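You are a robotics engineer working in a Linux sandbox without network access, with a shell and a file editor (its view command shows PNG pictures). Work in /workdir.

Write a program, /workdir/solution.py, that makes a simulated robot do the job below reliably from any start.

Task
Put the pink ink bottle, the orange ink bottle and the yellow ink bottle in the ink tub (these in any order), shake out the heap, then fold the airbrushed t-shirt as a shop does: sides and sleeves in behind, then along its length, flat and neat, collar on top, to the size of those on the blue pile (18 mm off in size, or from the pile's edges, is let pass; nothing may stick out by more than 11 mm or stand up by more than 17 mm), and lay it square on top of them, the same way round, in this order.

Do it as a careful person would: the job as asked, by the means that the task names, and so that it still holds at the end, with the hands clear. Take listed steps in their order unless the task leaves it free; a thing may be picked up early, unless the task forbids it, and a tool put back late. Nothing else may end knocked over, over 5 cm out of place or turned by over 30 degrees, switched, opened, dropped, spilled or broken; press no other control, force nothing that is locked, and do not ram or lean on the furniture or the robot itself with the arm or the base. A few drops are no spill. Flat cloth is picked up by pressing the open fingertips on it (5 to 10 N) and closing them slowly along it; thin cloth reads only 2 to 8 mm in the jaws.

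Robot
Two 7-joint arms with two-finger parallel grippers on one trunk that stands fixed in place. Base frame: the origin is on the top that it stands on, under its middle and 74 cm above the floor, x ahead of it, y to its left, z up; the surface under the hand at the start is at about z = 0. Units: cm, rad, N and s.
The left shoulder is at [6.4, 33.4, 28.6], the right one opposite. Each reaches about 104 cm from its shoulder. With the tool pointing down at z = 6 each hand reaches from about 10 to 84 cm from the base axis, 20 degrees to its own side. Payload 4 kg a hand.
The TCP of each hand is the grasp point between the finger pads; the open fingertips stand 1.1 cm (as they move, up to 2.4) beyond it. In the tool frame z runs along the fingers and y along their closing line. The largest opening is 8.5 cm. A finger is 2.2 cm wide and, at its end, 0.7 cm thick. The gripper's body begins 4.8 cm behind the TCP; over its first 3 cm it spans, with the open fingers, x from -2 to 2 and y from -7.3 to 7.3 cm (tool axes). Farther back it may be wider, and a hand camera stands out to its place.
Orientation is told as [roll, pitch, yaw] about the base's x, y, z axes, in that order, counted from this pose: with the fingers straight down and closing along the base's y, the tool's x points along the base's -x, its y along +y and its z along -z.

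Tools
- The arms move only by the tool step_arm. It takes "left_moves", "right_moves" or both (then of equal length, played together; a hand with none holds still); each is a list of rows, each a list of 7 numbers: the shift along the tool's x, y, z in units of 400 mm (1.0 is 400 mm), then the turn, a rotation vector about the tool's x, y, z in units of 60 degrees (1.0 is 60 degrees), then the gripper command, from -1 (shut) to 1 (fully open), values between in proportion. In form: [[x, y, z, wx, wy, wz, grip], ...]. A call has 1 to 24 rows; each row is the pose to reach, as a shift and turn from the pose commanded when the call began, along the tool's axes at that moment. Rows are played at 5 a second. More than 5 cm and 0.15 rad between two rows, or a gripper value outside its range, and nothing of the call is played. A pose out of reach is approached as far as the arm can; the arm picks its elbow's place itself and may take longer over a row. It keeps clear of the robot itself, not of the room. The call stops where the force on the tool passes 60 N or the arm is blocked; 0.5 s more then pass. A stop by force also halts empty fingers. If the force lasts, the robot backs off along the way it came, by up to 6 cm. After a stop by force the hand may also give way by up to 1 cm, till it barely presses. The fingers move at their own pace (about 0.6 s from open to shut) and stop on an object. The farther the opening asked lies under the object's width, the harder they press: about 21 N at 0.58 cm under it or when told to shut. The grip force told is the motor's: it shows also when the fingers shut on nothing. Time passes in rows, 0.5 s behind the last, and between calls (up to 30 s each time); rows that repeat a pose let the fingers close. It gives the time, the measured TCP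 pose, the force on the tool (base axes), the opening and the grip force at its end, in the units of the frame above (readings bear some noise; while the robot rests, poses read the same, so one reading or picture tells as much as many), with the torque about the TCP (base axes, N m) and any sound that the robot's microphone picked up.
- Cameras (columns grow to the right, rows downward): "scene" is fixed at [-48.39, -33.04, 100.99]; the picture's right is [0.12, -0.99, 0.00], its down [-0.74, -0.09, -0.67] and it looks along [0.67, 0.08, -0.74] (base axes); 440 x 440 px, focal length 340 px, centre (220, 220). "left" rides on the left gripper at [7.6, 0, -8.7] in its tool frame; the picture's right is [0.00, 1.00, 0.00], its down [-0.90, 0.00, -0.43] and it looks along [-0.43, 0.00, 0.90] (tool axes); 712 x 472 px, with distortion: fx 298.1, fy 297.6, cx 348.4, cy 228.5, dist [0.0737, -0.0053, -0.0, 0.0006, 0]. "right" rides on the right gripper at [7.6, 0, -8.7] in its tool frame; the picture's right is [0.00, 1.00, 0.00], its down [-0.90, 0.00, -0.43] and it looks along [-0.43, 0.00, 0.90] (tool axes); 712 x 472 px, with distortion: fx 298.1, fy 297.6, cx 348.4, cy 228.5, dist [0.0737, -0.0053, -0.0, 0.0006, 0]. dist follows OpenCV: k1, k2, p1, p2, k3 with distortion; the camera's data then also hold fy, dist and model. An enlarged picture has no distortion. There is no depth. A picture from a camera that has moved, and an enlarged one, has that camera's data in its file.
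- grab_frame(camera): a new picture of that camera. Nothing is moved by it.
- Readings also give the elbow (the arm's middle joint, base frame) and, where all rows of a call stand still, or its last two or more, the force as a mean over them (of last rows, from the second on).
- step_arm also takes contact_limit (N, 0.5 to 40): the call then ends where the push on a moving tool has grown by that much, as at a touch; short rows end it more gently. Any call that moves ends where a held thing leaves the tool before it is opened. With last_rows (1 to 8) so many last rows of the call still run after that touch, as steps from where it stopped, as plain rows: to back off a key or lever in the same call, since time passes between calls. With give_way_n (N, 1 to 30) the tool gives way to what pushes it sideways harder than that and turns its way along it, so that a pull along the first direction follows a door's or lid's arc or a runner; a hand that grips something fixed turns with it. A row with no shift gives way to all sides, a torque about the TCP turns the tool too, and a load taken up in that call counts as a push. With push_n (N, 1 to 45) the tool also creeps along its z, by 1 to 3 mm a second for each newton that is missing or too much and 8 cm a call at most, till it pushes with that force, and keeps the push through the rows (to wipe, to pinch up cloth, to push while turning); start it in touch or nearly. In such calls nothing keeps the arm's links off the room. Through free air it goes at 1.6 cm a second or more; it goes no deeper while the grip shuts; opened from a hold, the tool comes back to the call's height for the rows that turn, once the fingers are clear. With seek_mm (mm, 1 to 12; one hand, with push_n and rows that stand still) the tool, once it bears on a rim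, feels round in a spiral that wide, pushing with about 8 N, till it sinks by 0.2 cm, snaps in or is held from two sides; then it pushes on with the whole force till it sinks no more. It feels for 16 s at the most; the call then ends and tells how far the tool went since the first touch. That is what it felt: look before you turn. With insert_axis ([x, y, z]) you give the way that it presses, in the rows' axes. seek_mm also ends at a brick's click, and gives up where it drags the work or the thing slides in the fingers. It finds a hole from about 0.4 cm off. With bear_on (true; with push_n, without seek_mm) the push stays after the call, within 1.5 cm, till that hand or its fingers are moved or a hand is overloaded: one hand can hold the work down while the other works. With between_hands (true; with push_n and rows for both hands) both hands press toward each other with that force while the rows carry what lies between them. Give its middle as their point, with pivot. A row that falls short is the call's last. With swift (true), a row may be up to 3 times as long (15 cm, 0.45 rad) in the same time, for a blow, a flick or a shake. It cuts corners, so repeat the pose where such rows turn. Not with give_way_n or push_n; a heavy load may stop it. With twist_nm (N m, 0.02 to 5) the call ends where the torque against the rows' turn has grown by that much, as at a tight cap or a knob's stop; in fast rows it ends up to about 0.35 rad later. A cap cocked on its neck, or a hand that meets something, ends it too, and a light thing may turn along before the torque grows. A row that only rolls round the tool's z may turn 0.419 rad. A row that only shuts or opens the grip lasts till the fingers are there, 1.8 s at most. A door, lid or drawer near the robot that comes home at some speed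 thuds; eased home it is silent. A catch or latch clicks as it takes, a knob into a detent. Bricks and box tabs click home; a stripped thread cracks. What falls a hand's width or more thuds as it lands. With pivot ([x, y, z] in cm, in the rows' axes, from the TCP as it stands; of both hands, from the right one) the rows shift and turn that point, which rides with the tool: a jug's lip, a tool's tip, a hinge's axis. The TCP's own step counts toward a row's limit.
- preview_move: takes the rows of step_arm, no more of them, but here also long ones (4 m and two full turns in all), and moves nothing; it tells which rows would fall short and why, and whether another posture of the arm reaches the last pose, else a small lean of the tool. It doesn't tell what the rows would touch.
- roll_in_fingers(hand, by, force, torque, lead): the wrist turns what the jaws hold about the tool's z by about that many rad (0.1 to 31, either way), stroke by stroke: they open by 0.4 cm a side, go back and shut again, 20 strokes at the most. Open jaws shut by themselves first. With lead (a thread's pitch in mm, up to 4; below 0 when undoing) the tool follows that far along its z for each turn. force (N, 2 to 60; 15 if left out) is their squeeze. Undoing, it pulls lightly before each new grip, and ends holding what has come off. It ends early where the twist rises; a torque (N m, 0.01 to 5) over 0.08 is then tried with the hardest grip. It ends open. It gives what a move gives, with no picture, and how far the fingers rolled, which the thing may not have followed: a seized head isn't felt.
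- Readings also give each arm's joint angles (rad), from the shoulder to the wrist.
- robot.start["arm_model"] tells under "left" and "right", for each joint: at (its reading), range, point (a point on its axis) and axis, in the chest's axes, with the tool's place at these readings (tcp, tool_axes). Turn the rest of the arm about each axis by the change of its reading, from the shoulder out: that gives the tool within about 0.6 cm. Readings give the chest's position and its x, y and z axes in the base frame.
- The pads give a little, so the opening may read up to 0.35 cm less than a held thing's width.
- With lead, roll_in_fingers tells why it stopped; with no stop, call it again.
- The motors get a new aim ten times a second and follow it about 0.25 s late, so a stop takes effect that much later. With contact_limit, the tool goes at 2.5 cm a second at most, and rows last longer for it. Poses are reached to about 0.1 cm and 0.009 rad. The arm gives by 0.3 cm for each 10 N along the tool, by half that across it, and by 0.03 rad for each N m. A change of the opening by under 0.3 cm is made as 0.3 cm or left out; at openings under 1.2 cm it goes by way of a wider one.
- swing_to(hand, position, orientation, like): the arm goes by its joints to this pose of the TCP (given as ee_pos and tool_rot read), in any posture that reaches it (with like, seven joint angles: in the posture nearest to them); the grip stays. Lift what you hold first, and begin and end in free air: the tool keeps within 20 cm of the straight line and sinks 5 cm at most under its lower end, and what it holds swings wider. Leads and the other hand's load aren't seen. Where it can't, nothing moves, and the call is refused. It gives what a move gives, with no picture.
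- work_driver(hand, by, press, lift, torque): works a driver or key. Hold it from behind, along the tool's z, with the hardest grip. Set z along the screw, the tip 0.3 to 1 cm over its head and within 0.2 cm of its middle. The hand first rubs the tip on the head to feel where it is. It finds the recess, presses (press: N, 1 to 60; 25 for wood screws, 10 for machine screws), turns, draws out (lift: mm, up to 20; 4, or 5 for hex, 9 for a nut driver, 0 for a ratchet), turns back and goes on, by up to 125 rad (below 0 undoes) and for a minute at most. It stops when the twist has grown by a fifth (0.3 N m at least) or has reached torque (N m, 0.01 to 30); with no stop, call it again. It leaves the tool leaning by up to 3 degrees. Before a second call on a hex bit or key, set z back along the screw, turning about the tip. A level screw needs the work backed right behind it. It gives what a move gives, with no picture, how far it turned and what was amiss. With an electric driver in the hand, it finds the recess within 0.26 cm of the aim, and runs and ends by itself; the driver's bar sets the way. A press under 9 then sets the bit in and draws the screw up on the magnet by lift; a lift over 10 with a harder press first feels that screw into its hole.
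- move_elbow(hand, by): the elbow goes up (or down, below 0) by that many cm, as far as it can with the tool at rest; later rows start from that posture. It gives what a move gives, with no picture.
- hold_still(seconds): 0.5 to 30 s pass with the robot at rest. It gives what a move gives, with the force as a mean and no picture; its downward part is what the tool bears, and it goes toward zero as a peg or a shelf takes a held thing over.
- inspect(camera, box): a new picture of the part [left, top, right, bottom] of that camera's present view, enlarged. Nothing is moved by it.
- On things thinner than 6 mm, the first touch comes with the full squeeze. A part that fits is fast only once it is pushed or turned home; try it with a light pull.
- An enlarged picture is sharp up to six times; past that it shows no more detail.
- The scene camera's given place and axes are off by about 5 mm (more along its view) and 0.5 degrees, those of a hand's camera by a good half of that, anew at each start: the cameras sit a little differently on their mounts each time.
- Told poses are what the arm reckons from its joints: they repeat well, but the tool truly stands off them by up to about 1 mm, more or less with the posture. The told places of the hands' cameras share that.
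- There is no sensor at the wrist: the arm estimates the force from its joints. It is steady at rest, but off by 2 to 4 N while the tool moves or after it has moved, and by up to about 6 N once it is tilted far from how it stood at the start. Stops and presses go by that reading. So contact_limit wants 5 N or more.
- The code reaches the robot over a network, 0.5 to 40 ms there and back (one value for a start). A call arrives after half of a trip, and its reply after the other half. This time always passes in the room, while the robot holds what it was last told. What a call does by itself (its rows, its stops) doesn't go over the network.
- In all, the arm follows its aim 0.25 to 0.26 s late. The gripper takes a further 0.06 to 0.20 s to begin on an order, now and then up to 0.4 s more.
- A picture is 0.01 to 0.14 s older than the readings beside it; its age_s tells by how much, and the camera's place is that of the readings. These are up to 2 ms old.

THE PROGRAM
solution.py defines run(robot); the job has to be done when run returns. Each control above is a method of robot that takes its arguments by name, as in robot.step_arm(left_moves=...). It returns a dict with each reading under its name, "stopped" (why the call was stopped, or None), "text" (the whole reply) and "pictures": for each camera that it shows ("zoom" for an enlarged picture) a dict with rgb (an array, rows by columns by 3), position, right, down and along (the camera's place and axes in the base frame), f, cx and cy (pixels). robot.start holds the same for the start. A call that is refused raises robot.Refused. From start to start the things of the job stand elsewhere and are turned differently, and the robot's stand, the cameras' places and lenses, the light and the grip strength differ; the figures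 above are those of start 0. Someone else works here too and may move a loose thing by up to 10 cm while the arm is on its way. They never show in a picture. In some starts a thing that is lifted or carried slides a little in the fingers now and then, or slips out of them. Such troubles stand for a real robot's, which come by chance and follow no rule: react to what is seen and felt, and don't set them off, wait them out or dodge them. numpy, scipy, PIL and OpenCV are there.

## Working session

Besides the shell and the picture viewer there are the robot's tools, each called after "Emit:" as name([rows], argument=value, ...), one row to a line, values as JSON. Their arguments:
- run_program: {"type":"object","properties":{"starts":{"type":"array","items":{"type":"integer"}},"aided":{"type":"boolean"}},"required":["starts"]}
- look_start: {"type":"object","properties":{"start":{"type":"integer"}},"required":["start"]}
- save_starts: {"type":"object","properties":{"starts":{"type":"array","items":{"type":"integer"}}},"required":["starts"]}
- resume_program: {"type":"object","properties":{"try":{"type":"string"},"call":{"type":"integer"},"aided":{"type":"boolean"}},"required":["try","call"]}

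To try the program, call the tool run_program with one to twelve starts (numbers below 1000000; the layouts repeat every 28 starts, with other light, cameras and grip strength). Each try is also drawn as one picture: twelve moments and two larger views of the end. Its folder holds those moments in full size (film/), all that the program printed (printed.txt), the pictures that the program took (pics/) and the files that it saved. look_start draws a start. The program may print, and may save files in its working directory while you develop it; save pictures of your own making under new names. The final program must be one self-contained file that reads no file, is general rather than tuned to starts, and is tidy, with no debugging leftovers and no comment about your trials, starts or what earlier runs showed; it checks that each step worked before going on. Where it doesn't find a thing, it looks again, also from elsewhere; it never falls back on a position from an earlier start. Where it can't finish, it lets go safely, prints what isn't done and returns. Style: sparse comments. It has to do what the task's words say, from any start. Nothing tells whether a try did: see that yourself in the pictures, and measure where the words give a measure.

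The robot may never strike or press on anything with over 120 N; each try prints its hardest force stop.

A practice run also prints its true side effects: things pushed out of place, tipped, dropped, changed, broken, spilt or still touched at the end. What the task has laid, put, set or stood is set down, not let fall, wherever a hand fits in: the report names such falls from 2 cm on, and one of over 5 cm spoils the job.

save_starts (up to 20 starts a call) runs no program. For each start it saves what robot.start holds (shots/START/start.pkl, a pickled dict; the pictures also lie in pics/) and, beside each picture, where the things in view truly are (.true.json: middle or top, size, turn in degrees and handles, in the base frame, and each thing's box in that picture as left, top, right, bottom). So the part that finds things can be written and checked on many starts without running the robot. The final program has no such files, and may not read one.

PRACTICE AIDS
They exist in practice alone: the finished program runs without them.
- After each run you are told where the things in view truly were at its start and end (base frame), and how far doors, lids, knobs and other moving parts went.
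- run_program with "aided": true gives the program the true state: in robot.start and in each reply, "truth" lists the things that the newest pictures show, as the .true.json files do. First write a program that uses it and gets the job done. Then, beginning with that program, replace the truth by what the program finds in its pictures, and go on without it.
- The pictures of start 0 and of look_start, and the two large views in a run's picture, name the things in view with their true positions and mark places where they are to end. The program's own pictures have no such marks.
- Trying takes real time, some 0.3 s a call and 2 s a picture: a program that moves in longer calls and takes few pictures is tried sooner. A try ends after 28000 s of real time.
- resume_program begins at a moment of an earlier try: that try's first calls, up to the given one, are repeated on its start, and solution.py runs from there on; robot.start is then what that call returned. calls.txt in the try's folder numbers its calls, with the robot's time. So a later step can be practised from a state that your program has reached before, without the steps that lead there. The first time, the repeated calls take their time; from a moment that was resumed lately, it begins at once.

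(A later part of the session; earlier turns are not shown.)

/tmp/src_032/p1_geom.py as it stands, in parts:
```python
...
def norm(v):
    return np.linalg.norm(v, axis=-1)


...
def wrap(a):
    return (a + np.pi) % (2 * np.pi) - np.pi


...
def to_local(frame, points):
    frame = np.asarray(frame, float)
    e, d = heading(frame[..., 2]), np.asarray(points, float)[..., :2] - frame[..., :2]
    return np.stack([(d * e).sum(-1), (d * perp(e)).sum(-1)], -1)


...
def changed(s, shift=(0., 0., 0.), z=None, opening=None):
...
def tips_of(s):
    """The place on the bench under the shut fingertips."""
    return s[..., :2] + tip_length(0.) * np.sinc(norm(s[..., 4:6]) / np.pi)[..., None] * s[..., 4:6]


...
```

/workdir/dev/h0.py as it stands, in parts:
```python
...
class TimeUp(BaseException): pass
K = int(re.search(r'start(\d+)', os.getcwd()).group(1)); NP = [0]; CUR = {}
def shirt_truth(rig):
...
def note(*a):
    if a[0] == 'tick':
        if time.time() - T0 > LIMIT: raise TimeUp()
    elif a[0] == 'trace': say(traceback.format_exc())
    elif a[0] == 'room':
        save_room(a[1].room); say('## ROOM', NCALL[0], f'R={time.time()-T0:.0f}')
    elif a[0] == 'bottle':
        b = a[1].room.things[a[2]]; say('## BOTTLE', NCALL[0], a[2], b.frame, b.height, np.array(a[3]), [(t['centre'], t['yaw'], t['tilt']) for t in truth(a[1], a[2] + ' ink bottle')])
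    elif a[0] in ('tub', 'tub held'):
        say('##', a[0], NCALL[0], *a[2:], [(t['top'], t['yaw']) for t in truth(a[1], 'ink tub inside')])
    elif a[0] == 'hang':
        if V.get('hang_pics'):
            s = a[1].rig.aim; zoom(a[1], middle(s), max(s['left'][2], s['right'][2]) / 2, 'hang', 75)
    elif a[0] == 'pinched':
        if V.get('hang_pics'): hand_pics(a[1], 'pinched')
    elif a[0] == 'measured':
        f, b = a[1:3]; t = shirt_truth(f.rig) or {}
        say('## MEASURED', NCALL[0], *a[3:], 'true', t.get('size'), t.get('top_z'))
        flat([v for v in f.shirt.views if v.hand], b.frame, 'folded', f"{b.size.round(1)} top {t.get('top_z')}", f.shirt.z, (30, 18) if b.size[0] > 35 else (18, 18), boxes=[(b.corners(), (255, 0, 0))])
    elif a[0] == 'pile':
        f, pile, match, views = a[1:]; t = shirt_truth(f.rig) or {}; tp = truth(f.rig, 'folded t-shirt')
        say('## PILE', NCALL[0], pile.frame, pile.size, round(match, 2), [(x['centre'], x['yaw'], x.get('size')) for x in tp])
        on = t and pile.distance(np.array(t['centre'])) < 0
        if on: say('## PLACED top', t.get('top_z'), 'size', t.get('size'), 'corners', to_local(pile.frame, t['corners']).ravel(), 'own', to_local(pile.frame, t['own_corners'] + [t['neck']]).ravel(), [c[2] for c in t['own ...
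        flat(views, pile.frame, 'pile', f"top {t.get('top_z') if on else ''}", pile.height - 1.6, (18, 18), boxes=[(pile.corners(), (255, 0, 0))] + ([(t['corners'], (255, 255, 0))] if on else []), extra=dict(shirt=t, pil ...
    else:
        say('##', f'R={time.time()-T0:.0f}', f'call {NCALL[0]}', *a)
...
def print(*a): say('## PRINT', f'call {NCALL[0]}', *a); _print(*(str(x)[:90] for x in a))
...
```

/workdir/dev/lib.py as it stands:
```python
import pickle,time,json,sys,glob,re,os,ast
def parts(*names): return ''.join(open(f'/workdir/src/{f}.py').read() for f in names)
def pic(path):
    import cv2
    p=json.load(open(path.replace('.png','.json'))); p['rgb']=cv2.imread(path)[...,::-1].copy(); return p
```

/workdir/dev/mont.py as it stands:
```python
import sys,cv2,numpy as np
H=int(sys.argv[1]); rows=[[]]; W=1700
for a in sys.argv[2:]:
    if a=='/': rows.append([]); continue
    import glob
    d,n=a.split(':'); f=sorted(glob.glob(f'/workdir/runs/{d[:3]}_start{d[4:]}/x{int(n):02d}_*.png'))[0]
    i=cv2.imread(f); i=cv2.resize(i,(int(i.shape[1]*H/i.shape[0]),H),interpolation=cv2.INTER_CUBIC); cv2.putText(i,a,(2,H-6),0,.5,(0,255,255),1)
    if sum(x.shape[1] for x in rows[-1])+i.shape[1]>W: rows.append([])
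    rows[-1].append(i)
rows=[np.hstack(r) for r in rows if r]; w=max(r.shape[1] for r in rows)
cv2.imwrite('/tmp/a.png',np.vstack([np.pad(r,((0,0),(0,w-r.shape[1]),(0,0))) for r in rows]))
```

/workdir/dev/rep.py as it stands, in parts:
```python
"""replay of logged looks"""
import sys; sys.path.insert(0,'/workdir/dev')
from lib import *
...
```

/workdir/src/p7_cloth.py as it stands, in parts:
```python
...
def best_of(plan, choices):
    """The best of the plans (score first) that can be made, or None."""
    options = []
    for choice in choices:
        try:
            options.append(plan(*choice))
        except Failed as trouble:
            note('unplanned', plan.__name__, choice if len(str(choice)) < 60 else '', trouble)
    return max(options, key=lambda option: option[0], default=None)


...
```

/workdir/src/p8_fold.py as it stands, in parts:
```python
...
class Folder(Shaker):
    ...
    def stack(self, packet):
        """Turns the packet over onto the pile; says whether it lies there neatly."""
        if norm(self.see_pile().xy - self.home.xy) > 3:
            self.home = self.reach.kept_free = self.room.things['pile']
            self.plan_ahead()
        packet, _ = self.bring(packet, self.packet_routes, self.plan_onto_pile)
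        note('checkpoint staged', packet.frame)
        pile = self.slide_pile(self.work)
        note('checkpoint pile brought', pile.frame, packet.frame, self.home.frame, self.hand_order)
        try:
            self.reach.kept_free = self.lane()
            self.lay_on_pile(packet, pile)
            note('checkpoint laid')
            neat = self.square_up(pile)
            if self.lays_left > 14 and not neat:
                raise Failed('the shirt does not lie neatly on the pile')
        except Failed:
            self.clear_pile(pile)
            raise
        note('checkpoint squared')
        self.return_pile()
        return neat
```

```bash
cd /workdir; cat src/p1_geom.py
```

```text
"""Tidy the ink bottles away, shake out the t-shirt, fold it and lay it on the pile.

Lengths are in cm, angles in rad, all in the base frame. A hand's state is the vector
[x, y, z, yaw, lean x, lean y, opening]: yaw is where the camera side faces, lean is
the tilt of the fingers from straight down.
"""
import itertools

import cv2
import numpy as np
from scipy import ndimage, optimize, sparse, spatial
from scipy.sparse.csgraph import dijkstra
from scipy.spatial.transform import Rotation

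HANDS = ('left', 'right')
OTHER = {'left': 'right', 'right': 'left'}
SHOULDER = {'left': np.array([6., 33., 28.58]), 'right': np.array([6., -33., 28.58])}
JOINT_SIGN = {'left': np.array([-1, 1, 1, 1, 1, 1, 1]), 'right': np.array([1, 1, -1, 1, -1, 1, -1])}
JOINT_RANGE = np.array([3., 2.17, 3., 2.53, 3., 2.04, 3.])
UPPER_ARM, FOREARM, WRIST_TO_TCP = 42.08, 31.43, 30.95
UPRIGHT = 12.5  # an elbow that stands nearer than this to straight over its shoulder swivels freely
OPEN = 8.5
CAMERA_AT = np.array([7.6, 0., -8.7])
CAMERA_AXES = np.array([[0., 1., 0.], [-.903, 0., -.43], [-.43, 0., .903]])
MAST = np.array([[-.5 - .266 * (z - 12), 0., z, 2.8] for z in range(12, 80, 5)] + [[-14., 0., 88., 11.]])


class Failed(Exception):
    """A step that cannot be completed."""


class GiveUp(Exception):
    """The job cannot be finished."""


class Missed(Failed):
    """A step that left the shirt much as it was, and can be tried again after a look."""


class Slipped(Failed):
    """A hand has lost what it held."""


# ---------------------------------------------------------------- geometry

def norm(v):
    return np.linalg.norm(v, axis=-1)


def unit(v):
    v = np.asarray(v, float)
    return v / (norm(v)[..., None] + 1e-9)


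def wrap(a):
    return (a + np.pi) % (2 * np.pi) - np.pi


def heading(a):
    return np.stack([np.cos(a), np.sin(a)], -1)


def angle(v):
    v = np.asarray(v)
    return np.arctan2(v[..., 1], v[..., 0])


def perp(v):
    v = np.asarray(v)
    return np.stack([-v[..., 1], v[..., 0]], -1)


def at_height(xy, z):
    xy = np.asarray(xy, float)[..., :2]
    return np.concatenate([xy, np.broadcast_to(z, xy.shape[:-1])[..., None]], -1)


def product(*ranges):
    return np.stack(np.meshgrid(*ranges, indexing='ij'), -1).reshape(-1, len(ranges)).astype(float)


def to_world(frame, local):
    """Points given in a frame [x, y, angle], in the base frame."""
    frame, local = np.asarray(frame, float), np.asarray(local, float)
    e = heading(frame[..., 2])
    return frame[..., :2] + local[..., :1] * e + local[..., 1:2] * perp(e)


def to_local(frame, points):
    frame = np.asarray(frame, float)
    e, d = heading(frame[..., 2]), np.asarray(points, float)[..., :2] - frame[..., :2]
    return np.stack([(d * e).sum(-1), (d * perp(e)).sum(-1)], -1)


def shifted(frame, local, turn=0.):
    """The frame whose origin is a point of this frame, turned that much further."""
    return at_height(to_world(frame, local), np.asarray(frame)[..., 2] + turn)


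def rot(x, y, z):
    v = np.stack(np.broadcast_arrays(x, y, z), -1).astype(float)
    return Rotation.from_rotvec(v.reshape(-1, 3)).as_matrix().reshape(v.shape[:-1] + (3, 3))


def state(xy, z, yaw, lean=(0., 0.), opening=OPEN):
    xy, lean = np.asarray(xy, float), np.asarray(lean, float)
    return np.stack(np.broadcast_arrays(xy[..., 0], xy[..., 1], z, yaw, lean[..., 0], lean[..., 1], opening),
                    -1).astype(float)


def changed(s, shift=(0., 0., 0.), z=None, opening=None):
    s = np.array(s, float)
    s[..., :len(shift)] += shift
    if z is not None:
        s[..., 2] = z
    if opening is not None:
        s[..., 6] = opening
    return s


def tool_axes(s):
    return rot(s[..., 5], -s[..., 4], 0) @ rot(0, 0, s[..., 3]) * [1, -1, -1]


def state_of(position, axes, near, opening):
    """The state with these tool axes whose yaw lies nearest to a given one."""
    lean = unit(axes[..., :2, 2]) * np.arccos(np.clip(-axes[..., 2, 2], -1, 1))[..., None]
    yaw = angle((rot(-lean[..., 1], lean[..., 0], 0) @ axes)[..., :2, 0])
    return state(position, position[..., 2], near + wrap(yaw - near), lean, opening)


def azimuth(hand, xy):
    return angle(np.asarray(xy)[..., :2] - SHOULDER[hand][:2])


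def tip_length(opening):
    """How far the fingertips stand beyond the TCP."""
    return 2.4 - 1.3 * (np.maximum(np.asarray(opening) - 1., 0) / 7.5) ** 2.15


def tips_of(s):
    """The place on the bench under the shut fingertips."""
    return s[..., :2] + tip_length(0.) * np.sinc(norm(s[..., 4:6]) / np.pi)[..., None] * s[..., 4:6]


# ---------------------------------------------------------------- the arms and the room

HAND_BALLS = np.array([  # x, y, share of the opening added to y, z, radius (tool frame)
    [0, 0, 0, -31, 6.], [0, 0, 0, -24, 4.9], [0, 0, 0, -18, 4.7], [0, 0, 0, -12, 4.2], [0, 0, 0, -8.5, 3.6],
    [5.5, 3, 0, -17, 2.4], [5.5, -3, 0, -17, 2.4], [7.4, 0, 0, -10, 2.8],
    [0, 3.6, .18, -7, 2.2], [0, -3.6, -.18, -7, 2.2], [0, 1.3, .5, -3, 1.4], [0, -1.3, -.5, -3, 1.4],
    [0, .4, .5, .3, 1.], [0, -.4, -.5, .3, 1.]])
BALL_RADII = np.r_[7.5, 7., 7., 7., 7.8, 6., 5.5, 5.5, HAND_BALLS[:, 4]]


def arm_balls(hand, s, elbow):
    """The centres of the balls that fill the arm."""
    shoulder, axes = SHOULDER[hand], tool_axes(s)
    wrist = s[..., :3] - WRIST_TO_TCP * axes[..., 2]
    local = np.stack(np.broadcast_arrays(HAND_BALLS[:, 0], HAND_BALLS[:, 1] + HAND_BALLS[:, 2] * s[..., 6:],
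                                         HAND_BALLS[:, 3]), -1)
    return np.concatenate([
        shoulder + (elbow - shoulder)[..., None, :] * np.linspace(0, 1, 5)[:, None],
        elbow[..., None, :] + (wrist - elbow)[..., None, :] * np.array([.25, .5, .75])[:, None],
        s[..., None, :3] + local @ np.swapaxes(axes, -1, -2)], -2)


def posture(hand, s):
    """The joint angles and balls of the arm with its elbow up, and the slack to its limits."""
    axes = tool_axes(s)
    v = s[..., :3] - WRIST_TO_TCP * axes[..., 2] - SHOULDER[hand]
    reach, q1 = norm(v), angle(v)
    q4 = np.arccos(np.clip((reach ** 2 - UPPER_ARM ** 2 - FOREARM ** 2) / (2 * UPPER_ARM * FOREARM), -1, 1))
    q2 = np.arctan2(norm(v[..., :2]), v[..., 2]) - np.arctan2(FOREARM * np.sin(q4), UPPER_ARM + FOREARM * np.cos(q4))
    m = rot(0, -q2 - q4, 0) @ rot(0, 0, -q1) @ axes
    side = np.where(m[..., 0, 2] < 0, -1, 1)
    q5, q6 = angle(side[..., None] * m[..., :2, 2]), side * np.arccos(np.clip(m[..., 2, 2], -1, 1))
    q7 = np.arctan2(-side * m[..., 2, 1], side * m[..., 2, 0])
    elbow = SHOULDER[hand] + UPPER_ARM * at_height(heading(q1) * np.sin(q2)[..., None], np.cos(q2))
    twist = np.where(np.abs(q6) < .5, np.abs(wrap(q5 + q7)) + .3, np.abs(q7))
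    joints = np.min([2.7 - np.abs(q1), 2.1 - q2, 2. - np.abs(q6), 2.85 - twist, 3.3 - np.abs(s[..., 3] - q1)], 0)
    slack = np.min([1.5 * (72.8 - reach), 1.5 * (reach - 25.), norm(v[..., :2]) - 12., 25 * joints], 0)
    return np.stack([q1, q2, 0 * q1, q4, q5, q6, q7], -1) * JOINT_SIGN[hand], arm_balls(hand, s, elbow), slack


def follow(hand, joints, rows):
    """The balls and the slack along the rows, for an arm that moves its joints as little as it can."""
    q, elbows, slack = np.array(joints) * JOINT_SIGN[hand], [], []
    for place, goal in zip(rows[:, :3] - SHOULDER[hand], tool_axes(rows) * [-1, -1, 1]):
        for share in (1 / 4, 1 / 3, 1 / 2, 1.):
            axes, points, spins = np.eye(3), [np.zeros(3)], []
            for i, length in enumerate((0, 0, UPPER_ARM, 0, FOREARM, 0, WRIST_TO_TCP)):
                c, s = np.cos(q[i]), np.sin(q[i])
                spins.append(axes[:, 2 - i % 2])
                axes = axes @ ([[c, 0, s], [0, 1, 0], [-s, 0, c]] if i % 2 else [[c, -s, 0], [s, c, 0], [0, 0, 1]])
                points.append(points[-1] + length * axes[:, 2])
            jacobian = np.hstack([np.cross(spins, points[-1] - points[:-1]) / 100, spins]).T
            turn = goal @ axes.T
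            error = np.r_[(place - points[-1]) / 100, (turn - turn.T)[[2, 0, 1], [1, 2, 0]] / 2]
            q = q + share * jacobian.T @ np.linalg.solve(jacobian @ jacobian.T + 1e-5 * np.eye(6), error)
        elbows.append(SHOULDER[hand] + points[3])
        slack.append(25 * (JOINT_RANGE - np.abs(q)).min())
    return arm_balls(hand, rows, np.array(elbows)), np.array(slack)


def arm_gap(balls, other):
    gap = norm(balls[..., :, None, :] - other[..., None, :, :]) - BALL_RADII[:, None] - BALL_RADII
    return gap.min((-1, -2)) - 2.5


class Block:
    """An upright prism on the bench: a rectangle with rounded corners, and a height."""

    def __init__(self, frame, size, height, radius=0.):
        self.frame, self.size = np.array(frame, float), np.array(size, float)
        self.height, self.radius = height, radius

    @property
    def xy(self):
        return self.frame[:2]

    def distance(self, xy):
        d = np.abs(to_local(self.frame, xy)) - self.size / 2
        return norm(np.maximum(d, 0)) + np.minimum(d.max(-1), 0) - self.radius

    def corners(self):
        return to_world(self.frame, np.array([[1, 1], [-1, 1], [-1, -1], [1, -1]]) * (self.size / 2 + self.radius))

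    def rim(self):
        """Points all round it, in its own frame."""
        points = product(*(np.linspace(-half, half, 2 + int(half / 3)) for half in self.size / 2))
        return points[(np.abs(points) > self.size / 2 - .1).any(1)]

    def at(self, frame):
        return Block(frame, self.size, self.height, self.radius)


class Lump:
    """An upright prism round some points of the bench."""
    NORMALS = heading(np.arange(16) * np.pi / 8)

    def __init__(self, points, height):
        self.xy, self.reach, self.height = points.mean(0), (points @ self.NORMALS.T).max(0), height

    def distance(self, xy):
        return (np.asarray(xy)[..., :2] @ self.NORMALS.T - self.reach).max(-1)


class Room:
    """The bench, the walls along it and whatever stands on it."""

    def __init__(self, bench, walls):
        self.bench, self.walls = bench, walls
        self.things = {'mast': Block([-2, 0, 0], [12, 2], 12.5, 3.5)}
        for hand in HANDS:
            self.things[hand] = Block([*SHOULDER[hand][:2], 0], [0, 0], 28., 5.2)

    def wall_gap(self, xy):
        across = to_local(self.bench.frame, xy)[..., 1]
        return np.min([self.bench.size[1] / 2 - side * across for side in self.walls], 0)

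    def free(self, xy, overhang=0., ignore=()):
        """How far a point on the bench is from everything that cloth should not lie on."""
        gaps = [thing.distance(xy) for name, thing in self.things.items() if name not in ignore]
        return np.min(gaps + [self.wall_gap(xy), overhang - self.bench.distance(xy)], 0)

    def clearance(self, hand, balls, ignore=()):
        """The gap between an arm and the room; near the bench and low things less of it is needed."""
        far, radii = balls[..., 3:, :], BALL_RADII[3:]
        elbow = balls[..., 4, :]
        swivel = .4 * np.maximum(UPRIGHT - norm(elbow[..., :2] - SHOULDER[hand][:2]), 0)
        gaps = [(self.wall_gap(far) - radii).min(-1) - .7, self.wall_gap(elbow) - BALL_RADII[4] - .7 - swivel,
                3 * (balls[..., :-4, 2] - BALL_RADII[:-4]).min(-1)]
        for name, thing in self.things.items():
            if name not in ignore:
                side, above = thing.distance(far[..., 2:, :]), far[..., 2:, 2] - thing.height
                gap = (np.hypot(np.maximum(side, 0), np.maximum(above, 0)) - radii[2:]).min(-1)
                gaps.append(gap - 1. if thing.height > 12 else 2 * gap)
        up = unit(MAST[-2, :3] - MAST[0, :3])
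        nearest = MAST[0, :3] + np.clip((far - MAST[0, :3]) @ up, 0, 70)[..., None] * up
        mast = np.minimum(norm(far - nearest) - MAST[0, 3], norm(far - MAST[-1, :3]) - MAST[-1, 3])
        gaps += [(mast - radii).min(-1) - 1.5, (norm(far - SHOULDER[OTHER[hand]]) - radii).min(-1) - 9.]
        return np.min(gaps, 0)

    def margin(self, hand, s, other=None, ignore=()):
        """The least of the arm's slack to its limits and its clearance from the room and the other arm's balls."""
        _, balls, slack = posture(hand, s)
        margin = np.minimum(slack, self.clearance(hand, balls, ignore))
        return margin if other is None else np.minimum(margin, arm_gap(balls, other))


def subdivide(keys, step=4.6, turn=.135):
    """Rows that lead through the key states of one or both hands, in step with each other."""
    keys = {hand: np.asarray(k, float) for hand, k in keys.items()}
    counts = 1
    for k in keys.values():
        turns = Rotation.from_matrix(tool_axes(k[:-1] + .01 * np.diff(k, axis=0)) @ np.swapaxes(tool_axes(k[:-1]), 1, 2))
        needed = np.maximum(norm(np.diff(k[:, :3], axis=0)) / step, 100 * turns.magnitude() / turn)
        counts = np.maximum(counts, np.ceil(needed - 1e-6).astype(int))
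    return {hand: np.concatenate([np.linspace(a, b, n + 1)[1:] for a, b, n in zip(k, k[1:], counts)])
            for hand, k in keys.items()}


def arc(hand, a, b, radius=None, n=7):
    """Key states from a to b that swing round the shoulder."""
    centre, t = SHOULDER[hand][:2], np.linspace(0, 1, n)
    az = np.linspace(azimuth(hand, a), azimuth(hand, b), n)
    r = np.linspace(norm(a[:2] - centre), norm(b[:2] - centre), n)
    if radius is not None:
        r += (radius - r) * np.minimum(1, 3 * np.minimum(t, 1 - t))
    keys = np.linspace(a, b, n)
    keys[:, :2] = centre + r[:, None] * heading(az)
    lean = np.linspace(to_local([0, 0, az[0]], a[4:6]), to_local([0, 0, az[-1]], b[4:6]), n)
    keys[:, 4:6] = lean[:, :1] * heading(az) + lean[:, 1:] * perp(heading(az))
    return keys


LEANS = product(np.arange(-.45, 1.55, .15), [-.5, -.25, 0., .25, .5])


def fit_leans(room, hand, keys, fixed=(0,), other=None, ignore=(), wish=0., shun=(0., 0.)):
    """The keys with smooth leans that keep the arm clear and in reach, and their cost.

    The leans stay near the wished ones, and at the end point as little as can be in the shunned direction."""
    keys = np.asarray(keys, float)
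    out = heading(azimuth(hand, keys))[:, None]
    options = np.repeat(keys[:, None], len(LEANS), 1)
    wish = np.broadcast_to(wish, (len(keys), 2))[:, None]
    options[..., 4:6] = wish + LEANS[:, :1] * out + LEANS[:, 1:] * perp(out)
    options[..., :2] += tips_of(keys)[:, None] - tips_of(options)
    for i in fixed:
        options[i] = keys[i]
    margin = room.margin(hand, options, None if other is None else other[..., None, :, :], ignore)
    cost = norm(options[..., 4:6] - wish) ** 2 + .12 * np.maximum(5 - margin, 0) ** 2
    cost[-2:] += 12 * np.maximum(options[-2:, :, 4:6] @ shun - .25, 0) ** 2
    total, links = cost[0], []
    for i in range(1, len(keys)):
        length = max(norm(keys[i, :3] - keys[i - 1, :3]), 1.)
        step = total[:, None] + 40 / length * norm(options[i - 1, :, None, 4:6] - options[i, None, :, 4:6]) ** 2
        links.append(step.argmin(0))
        total = step.min(0) + cost[i]
    chosen = [total.argmin()]
    for link in links[::-1]:
        chosen.append(link[chosen[-1]])
    return options[np.arange(len(keys)), chosen[::-1]], total.min()
```

```bash
cd /workdir; cat dev/rep.py; cat > /tmp/ol.py <<'E'
import sys; sys.path.insert(0,'/workdir/dev')
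from rep import *
import re,glob
def nums(s): return np.array([float(x) for x in re.findall(r'-?\d+\.?\d*(?:e-?\d+)?',s)])
for d in sys.argv[1:]:
  for p in sorted(glob.glob(f'/workdir/runs/{d}_start*/log.txt')):
    L=open(p).read().split('\n'); k=int(re.search(r'start(\d+)',p).group(1))
    on=[i for i,l in enumerate(L) if ' onto ' in l and 'unplanned' not in l]
    if not on: continue
    pl=[l for l in L[on[-1]:] if 'PLACED' in l]
    if not pl: continue
    c=nums(pl[0].split('corners')[1].split('own')[0]).reshape(4,2); fold=np.ptp(c[c[:,0]<0,1]); sh=np.ptp(c[c[:,0]>0,1])
    m=[l for l in L[:on[-1]] if 'MEASURED' in l][-1]; mv=nums(m.split('MEASURED')[1].split('true')[0])
    l=L[on[-1]]; v=nums(l.split(' onto ')[1].split('{')[0]); st={h:nums(a) for h,a in re.findall(r"'(\w+)': array\(\[(.*?)\]\)",l)}
    b=[x for x in L[:on[-1]] if 'pile brought' in x][-1]; pf=nums(b.split('brought')[1])[:3]
    out=f'{d}.{k} pre w{mv[5]:.1f} tp{mv[6]:+.1f} -> fold {fold:.1f} sh {sh:.1f} | span {norm(np.subtract(*[tips_of(changed(s,opening=0)) for s in st.values()])):.1f} '
    fr=[0,0,mv[3]]
    for h,s in st.items(): out+=f'{h[0]} yaw{wrap(2*(s[3]-mv[3]-np.pi/2))/2:+.2f} lean{to_local(fr,s[4:6]).round(2)} '
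    # forces and widths at the pinch
    for x in L[on[-1]:]:
        if re.search(r'step 1[01] .*w0\.\d+.*w0\.\d+',x): out+=str(re.findall(r'([-\d.]+)\] (w[\d.]+)',x)); break
    print(out)
E
python /tmp/ol.py 032 031 030 029
```

```text
"""replay of logged looks"""
import sys; sys.path.insert(0,'/workdir/dev')
from lib import *
def note(*a):
    if os.environ.get('N'): print('  note',*a)
exec(parts(*sorted(f[:-3] for f in os.listdir('/workdir/src') if f.endswith('.py')))); exec(open('/workdir/dev/off.py').read())
np.set_printoptions(precision=1,suppress=True,linewidth=200); TUB_SPOTS=np.array([[-3.4,-2.4],[3.4,-2.4],[0,2.6]])
def shirt_of(d):
    g=Grid(d['outline'],20,.3); m=cv2.fillPoly(np.zeros(g.xy.shape[:2],np.uint8),[np.round((d['outline']-g.origin)/g.cell)[:,::-1].astype(np.int32)],1)>0
    sh=Shirt.__new__(Shirt); Shape.__init__(sh,g,m); sp=product(*(np.arange(a,b,2.) for a,b in zip(sh.outline.min(0),sh.outline.max(0)))); sh.samples=sp[sh.depth(sp)>0]; sh.printed=d['printed']; return sh
def looks(run,s):
    for f in sorted(glob.glob(f'/workdir/runs/{run}_start{s}/x[0-9]*.pkl')):
        d=pickle.load(open(f,'rb')); d['name']=f'{s}.{int(os.path.basename(f)[1:3])}'; d['png']=f.replace('.pkl','_look.png'); yield d
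def folder(run,s):
    class R: start=pickle.load(open(f'/workdir/shots/{s%28}/start.pkl','rb'))
    rig=Rig(R); rig.dazzled=dict(left=False,right=False); d=pickle.load(open(f'/workdir/runs/{run}_start{s}/room.pkl' if run else f'/workdir/rooms/{s}.pkl','rb')); T={}
    for k,v in d.items():
        o=(Block if 'frame' in v else Lump).__new__(Block if 'frame' in v else Lump); o.__dict__.update(v); T[k]=o
    b=T.pop('bench'); side=np.sign(to_local(b.frame,T['heap'].xy)[1]); rig.room=room=Room(b,[side]); room.things.update(T)
    for i,k in zip(INKS,TUB_SPOTS): room.things[i]=standing(to_world(room.things['tub'].frame,k))
    heap=room.things['heap'].xy; l=heading(b.frame[2]); l=l*np.sign((heap-b.xy)@l); n=perp(heading(b.frame[2]))*side; o=b.xy+l*b.size[0]/2+n*b.size[1]/2
    rig.W=lambda a,bb:o-a*l-bb*n; rig.tab=lambda p:np.stack([(o-np.asarray(p)[...,:2])@l,(o-np.asarray(p)[...,:2])@n],-1); rig.l=l
    Folder.look=lambda s,*n:None; Folder.see_pile=lambda s,*a:s.room.things['pile']
    return rig,Folder(rig)
def overlay(d,m=None,marks=(),text='',cell=240):
    im=cv2.imread(d['png'])[...,::-1].copy(); c=(d['outline'].max(0)+d['outline'].min(0))/2; n=im.shape[0]
    im=cv2.medianBlur(im,5)
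    def dot(p,col,r=0): i=n-1-((np.array(p[:2])-c+36)/.3).round().astype(int); cv2.circle(im,(int(i[1]),int(i[0])),r,col,-1)
    if m is not None:
        for p,f in zip(to_world(m.frame,PATTERN.outline),m.fits): dot(p,(0,255,0) if f>.5 else (255,255,255),int(f>.5))
    t=d['truth']
    if t:
        for k,p in enumerate(t['own_corners']+[t['neck']]): dot(p,[(0,0,0),(0,0,0),(255,255,0),(255,255,0),(255,0,255)][k],2)
    for p in marks: dot(p,(255,0,0),4)
    im[:15]=0; cv2.putText(im,d['name']+' '+text,(2,11),0,.4,(255,255,0),1); return im
032.36 pre w20.4 tp-2.5 -> fold 20.6 sh 20.5 | span 12.8 r yaw+0.00 lean[ 0.2 -0.3] l yaw+0.00 lean[0.2 0.2] [('19.6', 'w0.84'), ('9.6', 'w0.88')]
032.39 pre w20.8 tp+1.1 -> fold 18.3 sh 23.2 | span 12.8 l yaw+0.00 lean[ 0.2 -0.1] r yaw+0.20 lean[0.1 0.4] [('11.7', 'w0.7'), ('27.3', 'w0.82')]
032.40 pre w21.4 tp-0.2 -> fold 19.2 sh 23.3 | span 12.9 l yaw-0.20 lean[ 0.2 -0.1] r yaw+0.20 lean[0.1 0.4] [('10.9', 'w0.68'), ('23.0', 'w0.81')]
032.43 pre w20.1 tp+0.0 -> fold 18.3 sh 20.8 | span 12.8 l yaw+0.00 lean[ 0.2 -0. ] r yaw+0.20 lean[0.1 0.8] [('12.1', 'w0.84'), ('24.1', 'w0.8')]
032.44 pre w22.8 tp-0.0 -> fold 20.1 sh 21.9 | span 13.0 r yaw+0.20 lean[ 0.2 -0. ] l yaw+0.00 lean[0.2 0.1] [('17.1', 'w0.84'), ('13.6', 'w0.92')]
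032.46 pre w21.0 tp+0.6 -> fold 17.9 sh 20.4 | span 12.8 r yaw-0.10 lean[ 0.2 -0.2] l yaw+0.20 lean[0.1 0.3] [('16.2', 'w0.8'), ('10.3', 'w0.8')]
032.49 pre w21.3 tp-1.7 -> fold 19.4 sh 19.7 | span 12.8 l yaw-0.11 lean[ 0.2 -0.3] r yaw-0.21 lean[0.2 0.2] [('12.2', 'w0.96'), ('25.3', 'w0.91')]
032.50 pre w21.0 tp+0.7 -> fold 17.2 sh 23.3 | span 12.9 l yaw-0.20 lean[ 0.2 -0. ] r yaw+0.20 lean[0.1 0.4] [('10.5', 'w0.92'), ('24.3', 'w0.92')]
032.53 pre w20.4 tp-0.1 -> fold 17.0 sh 22.1 | span 12.8 l yaw-0.00 lean[ 0.2 -0. ] r yaw+0.20 lean[0.1 0.7] [('12.2', 'w0.8'), ('22.2', 'w0.85')]
032.54 pre w21.5 tp-0.9 -> fold 19.6 sh 21.1 | span 12.8 l yaw+0.20 lean[ 0.2 -0.2] r yaw-0.20 lean[0.2 0.2] [('12.0', 'w0.8'), ('26.8', 'w0.92')]
032.58 pre w20.7 tp-0.0 -> fold 18.9 sh 20.1 | span 12.8 l yaw-0.10 lean[ 0.2 -0.2] r yaw-0.00 lean[0.2 0.3] [('24.3', 'w0.88'), ('15.3', 'w0.94')]
031.33 pre w21.6 tp-0.7 -> fold 20.2 sh 22.5 | span 13.0 r yaw-0.10 lean[ 0.2 -0.2] l yaw-0.00 lean[ 0.2 -0. ] [('15.7', 'w0.88'), ('11.6', 'w0.77')]
031.37 pre w21.9 tp+2.1 -> fold 19.5 sh 21.4 | span 12.9 l yaw-0.00 lean[ 0.2 -0.2] r yaw-0.00 lean[0.2 0.3] [('22.7', 'w0.84'), ('11.7', 'w0.84')]
031.39 pre w20.6 tp-3.3 -> fold 20.1 sh 24.8 | span 12.8 l yaw-0.20 lean[ 0.2 -0. ] r yaw+0.20 lean[0.1 0.4] [('9.8', 'w0.86'), ('23.8', 'w0.86')]
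031.42 pre w20.5 tp+1.1 -> fold 19.1 sh 19.1 | span 12.8 l yaw-0.00 lean[ 0.2 -0.2] r yaw-0.00 lean[0.2 0.3] [('15.0', 'w0.83'), ('19.7', 'w0.83')]
031.47 pre w21.4 tp-0.6 -> fold 18.9 sh 19.8 | span 12.9 l yaw-0.00 lean[ 0.2 -0.2] r yaw-0.00 lean[0.2 0.3] [('16.7', 'w0.88'), ('11.9', 'w0.84')]
031.52 pre w21.3 tp-0.6 -> fold 19.9 sh 20.3 | span 12.8 l yaw-0.10 lean[ 0.2 -0.3] r yaw+0.20 lean[0.2 0.1] [('24.0', 'w0.84'), ('18.1', 'w0.95')]
031.55 pre w21.5 tp+0.3 -> fold 20.0 sh 20.6 | span 12.8 l yaw+0.00 lean[ 0.2 -0.2] r yaw+0.00 lean[0.2 0.3] [('14.8', 'w0.97'), ('13.7', 'w0.84')]
029.28 pre w21.5 tp-2.0 -> fold 19.9 sh 20.4 | span 12.9 r yaw+0.00 lean[ 0.2 -0.1] l yaw+0.00 lean[0.2 0.1] [('14.2', 'w0.76'), ('13.9', 'w0.84')]
029.29 pre w20.2 tp+0.1 -> fold 19.2 sh 21.7 | span 12.9 r yaw-0.00 lean[ 0.2 -0.1] l yaw-0.00 lean[0.2 0.1] [('18.0', 'w0.82'), ('14.3', 'w0.88')]
029.30 pre w19.8 tp-1.4 -> fold 17.4 sh 19.5 | span 12.8 l yaw-0.20 lean[ 0.1 -0.3] r yaw-0.00 lean[0.2 0.2] [('25.8', 'w0.84'), ('16.7', 'w0.99')]
029.31 pre w19.3 tp-0.3 -> fold 17.6 sh 21.2 | span 12.9 l yaw-0.10 lean[ 0.2 -0.2] r yaw+0.20 lean[0.1 0.3] [('9.3', 'w0.84'), ('25.6', 'w0.8')]
029.32 pre w19.9 tp+0.2 -> fold 18.8 sh 20.5 | span 13.0 r yaw+0.01 lean[0.2 0. ] l yaw+0.00 lean[0.2 0.1] 
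029.35 pre w21.2 tp+0.5 -> fold 19.2 sh 21.6 | span 12.8 l yaw-0.00 lean[ 0.2 -0.2] r yaw-0.00 lean[0.2 0.3] [('3.9', 'w0.92'), ('2.2', 'w0.76')]
029.38 pre w19.7 tp+1.2 -> fold 16.6 sh 19.1 | span 12.8 l yaw+0.00 lean[ 0.2 -0.2] r yaw+0.20 lean[0.1 0.3] [('13.6', 'w0.97'), ('21.5', 'w0.76')]
029.45 pre w20.6 tp-2.9 -> fold 19.2 sh 19.5 | span 13.0 r yaw+0.00 lean[ 0.2 -0.1] l yaw+0.00 lean[0.2 0.1] [('22.1', 'w0.89'), ('14.0', 'w0.79')]
029.48 pre w20.8 tp-0.2 -> fold 19.0 sh 22.6 | span 12.9 l yaw-0.00 lean[ 0.2 -0.3] r yaw-0.10 lean[0.2 0.2] 
```

```bash
cd /workdir; python dev/mont.py 280 $(ls runs/032_start51/x*_look.png | sed 's/.*x0*\([0-9]*\)_.*/032.51:\1/'); grep -E " lay |did|unplanned plan_first" runs/032_start51/log.txt | cut -c1-110
```

```text
## R=1131 call 88 did line
## R=1131 call 88 unplanned plan_first_fold (1, 0) the shirt is not open yet
## R=1131 call 88 unplanned plan_first_fold (-1, 0) the shirt is not open yet
## R=1135 call 88 lay chord 7.356102152248436 [15.   41.5   3.32] [-41.   39.5] 55.0 {'right': array([40.67, 1
## R=1565 call 105 did chord
## R=1565 call 105 unplanned plan_first_fold (1, 0) the shirt is not open yet
## R=1565 call 105 unplanned plan_first_fold (-1, 0) the shirt is not open yet
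## R=1570 call 105 lay collar -17.359680446540665 [29.   -8.5   1.75] [-45.4  43.9] 29.1 {'left': array([18.17
## R=2088 call 131 did collar
## R=2088 call 131 unplanned plan_first_fold (1, 0) the shirt is not open yet
## R=2088 call 131 unplanned plan_first_fold (-1, 0) the shirt is not open yet
## R=2097 call 131 lay chord 5.929793727758206 [ 19.   -32.5    3.14] [-34.96  47.5 ] 52.17850143310275 {'left
## R=2366 call 150 did chord
## R=2366 call 150 unplanned plan_first_fold (1, 0) the shirt is not open yet
## R=2366 call 150 unplanned plan_first_fold (-1, 0) the shirt is not open yet
## R=2599 call 164 did line
## R=2599 call 164 unplanned plan_first_fold (1, 0) the shirt is not open yet
## R=2599 call 164 unplanned plan_first_fold (-1, 0) the shirt is not open yet
## R=2609 call 164 lay chord 6.266485418628136 [ 15.   -34.5    2.97] [-41.   39.5] 55.0 {'left': array([47.53
## R=2873 call 179 did chord
## R=2873 call 179 unplanned plan_first_fold (1, 0) the shirt is not open yet
## R=2873 call 179 unplanned plan_first_fold (-1, 0) the shirt is not open yet
## R=2882 call 179 lay side 7.484983287078237 [ 15.   -32.5    3.14] [-44.66  43.16] 41.523895475685876 {'left
## R=3215 call 194 did side
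## R=3215 call 194 unplanned plan_first_fold (1, 0) the shirt is not open yet
## R=3215 call 194 unplanned plan_first_fold (-1, 0) the shirt is not open yet
## R=3218 call 194 lay sleeve -3.9619728506401484 [ 15.   -34.5    2.97] [-38.5   52.16] 37.1525578916397 {'le
## R=3553 call 211 did sleeve
## R=3553 call 211 unplanned plan_first_fold (1, -2) the shirt is not open yet
## R=3553 call 211 unplanned plan_first_fold (-1, -2) the shirt is not open yet
## R=3558 call 211 lay collar -15.705274183427912 [29.   -8.5   1.75] [-45.4  43.9] 29.1 {'left': array([ 47.8
## R=4026 call 229 did collar
## R=4026 call 229 unplanned plan_first_fold (1, -4) the shirt is not open yet
## R=4026 call 229 unplanned plan_first_fold (-1, -4) the shirt is not open yet
## R=4030 call 229 lay chord 3.3514465714408193 [ 19.   -34.5    3.14] [-34.96  47.5 ] 39.95254065379365 {'lef
## R=4358 call 247 did chord
## R=4358 call 247 unplanned plan_first_fold (1, -6) the shirt is not open yet
## R=4358 call 247 unplanned plan_first_fold (-1, -6) the shirt is not open yet
## R=4367 call 247 lay chord 7.2532682391987535 [ 17.   -34.5    3.14] [-41.   39.5] 55.0 {'right': array([ 21
## R=4688 call 268 did chord
## R=4688 call 268 unplanned plan_first_fold (1, -8) the shirt is not open yet
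## R=4688 call 268 unplanned plan_first_fold (-1, -8) the shirt is not open yet
## R=4874 call 281 did line
## R=4874 call 281 unplanned plan_first_fold (1, -10) the shirt is not open yet
## R=4874 call 281 unplanned plan_first_fold (-1, -10) the shirt is not open yet
## R=4877 call 281 lay chord 7.51465215842721 [ 21.   -32.5    2.62] [-28.88  39.5 ] 55.0 {'left': array([46.1
## R=5078 call 296 did chord
## R=5078 call 296 unplanned plan_first_fold (1, -12) the shirt is not open yet
## R=5078 call 296 unplanned plan_first_fold (-1, -12) the shirt is not open yet
## R=5087 call 296 lay side 7.767917417169046 [ 15.   -32.5    3.14] [-44.66  43.16] 41.523895475685876 {'left
## R=5314 call 311 did side
## R=5314 call 311 unplanned plan_first_fold (1, -14) the shirt is not open yet
## R=5314 call 311 unplanned plan_first_fold (-1, -14) the shirt is not open yet
## R=5328 call 311 lay side 2.61676557883173 [ 15.   -32.5    3.14] [-44.66  43.16] 41.523895475685876 {'left'
## R=5536 call 327 did side
## R=5536 call 327 unplanned plan_first_fold (1, -16) the shirt is not open yet
## R=5536 call 327 unplanned plan_first_fold (-1, -16) the shirt is not open yet
## R=5544 call 327 lay side 8.560935323420885 [ 15.   -32.5    3.14] [-44.66  43.16] 41.523895475685876 {'left
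## R=5705 call 342 did side
## R=5705 call 342 unplanned plan_first_fold (1, -18) the shirt is not open yet
## R=5705 call 342 unplanned plan_first_fold (-1, -18) the shirt is not open yet
## R=5719 call 342 lay sleeve -9.478587262711757 [ 15.   -34.5    2.97] [-38.5   52.16] 37.1525578916397 {'lef
## R=5938 call 359 did sleeve
## R=5938 call 359 unplanned plan_first_fold (1, -20) the shirt is not open yet
## R=5938 call 359 unplanned plan_first_fold (-1, -20) the shirt is not open yet
## R=5946 call 359 lay sleeve -15.729473665045614 [ 13.   -34.5    2.97] [-38.5   52.16] 37.1525578916397 {'ri
## R=6225 call 374 did sleeve
## R=6225 call 374 unplanned plan_first_fold (1, -22) the shirt is not open yet
## R=6225 call 374 unplanned plan_first_fold (-1, -22) the shirt is not open yet
## R=6366 call 389 did line
## R=6366 call 389 unplanned plan_first_fold (1, -24) the shirt is not open yet
## R=6366 call 389 unplanned plan_first_fold (-1, -24) the shirt is not open yet
## R=6369 call 389 lay chord 9.45403584165033 [ 17.   -34.5    3.14] [-41.   39.5] 55.0 {'left': array([46.08,
## R=6528 call 406 did chord
## R=6528 call 406 unplanned plan_first_fold (1, -26) the shirt is not open yet
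## R=6528 call 406 unplanned plan_first_fold (-1, -26) the shirt is not open yet
## R=6537 call 406 lay side -13.456506932938304 [ 15.   -36.5    3.14] [-44.66  43.16] 41.523895475685876 {'le
## R=6684 call 420 did side
## R=6684 call 420 unplanned plan_first_fold (1, -28) the shirt is not open yet
## R=6684 call 420 unplanned plan_first_fold (-1, -28) the shirt is not open yet
```

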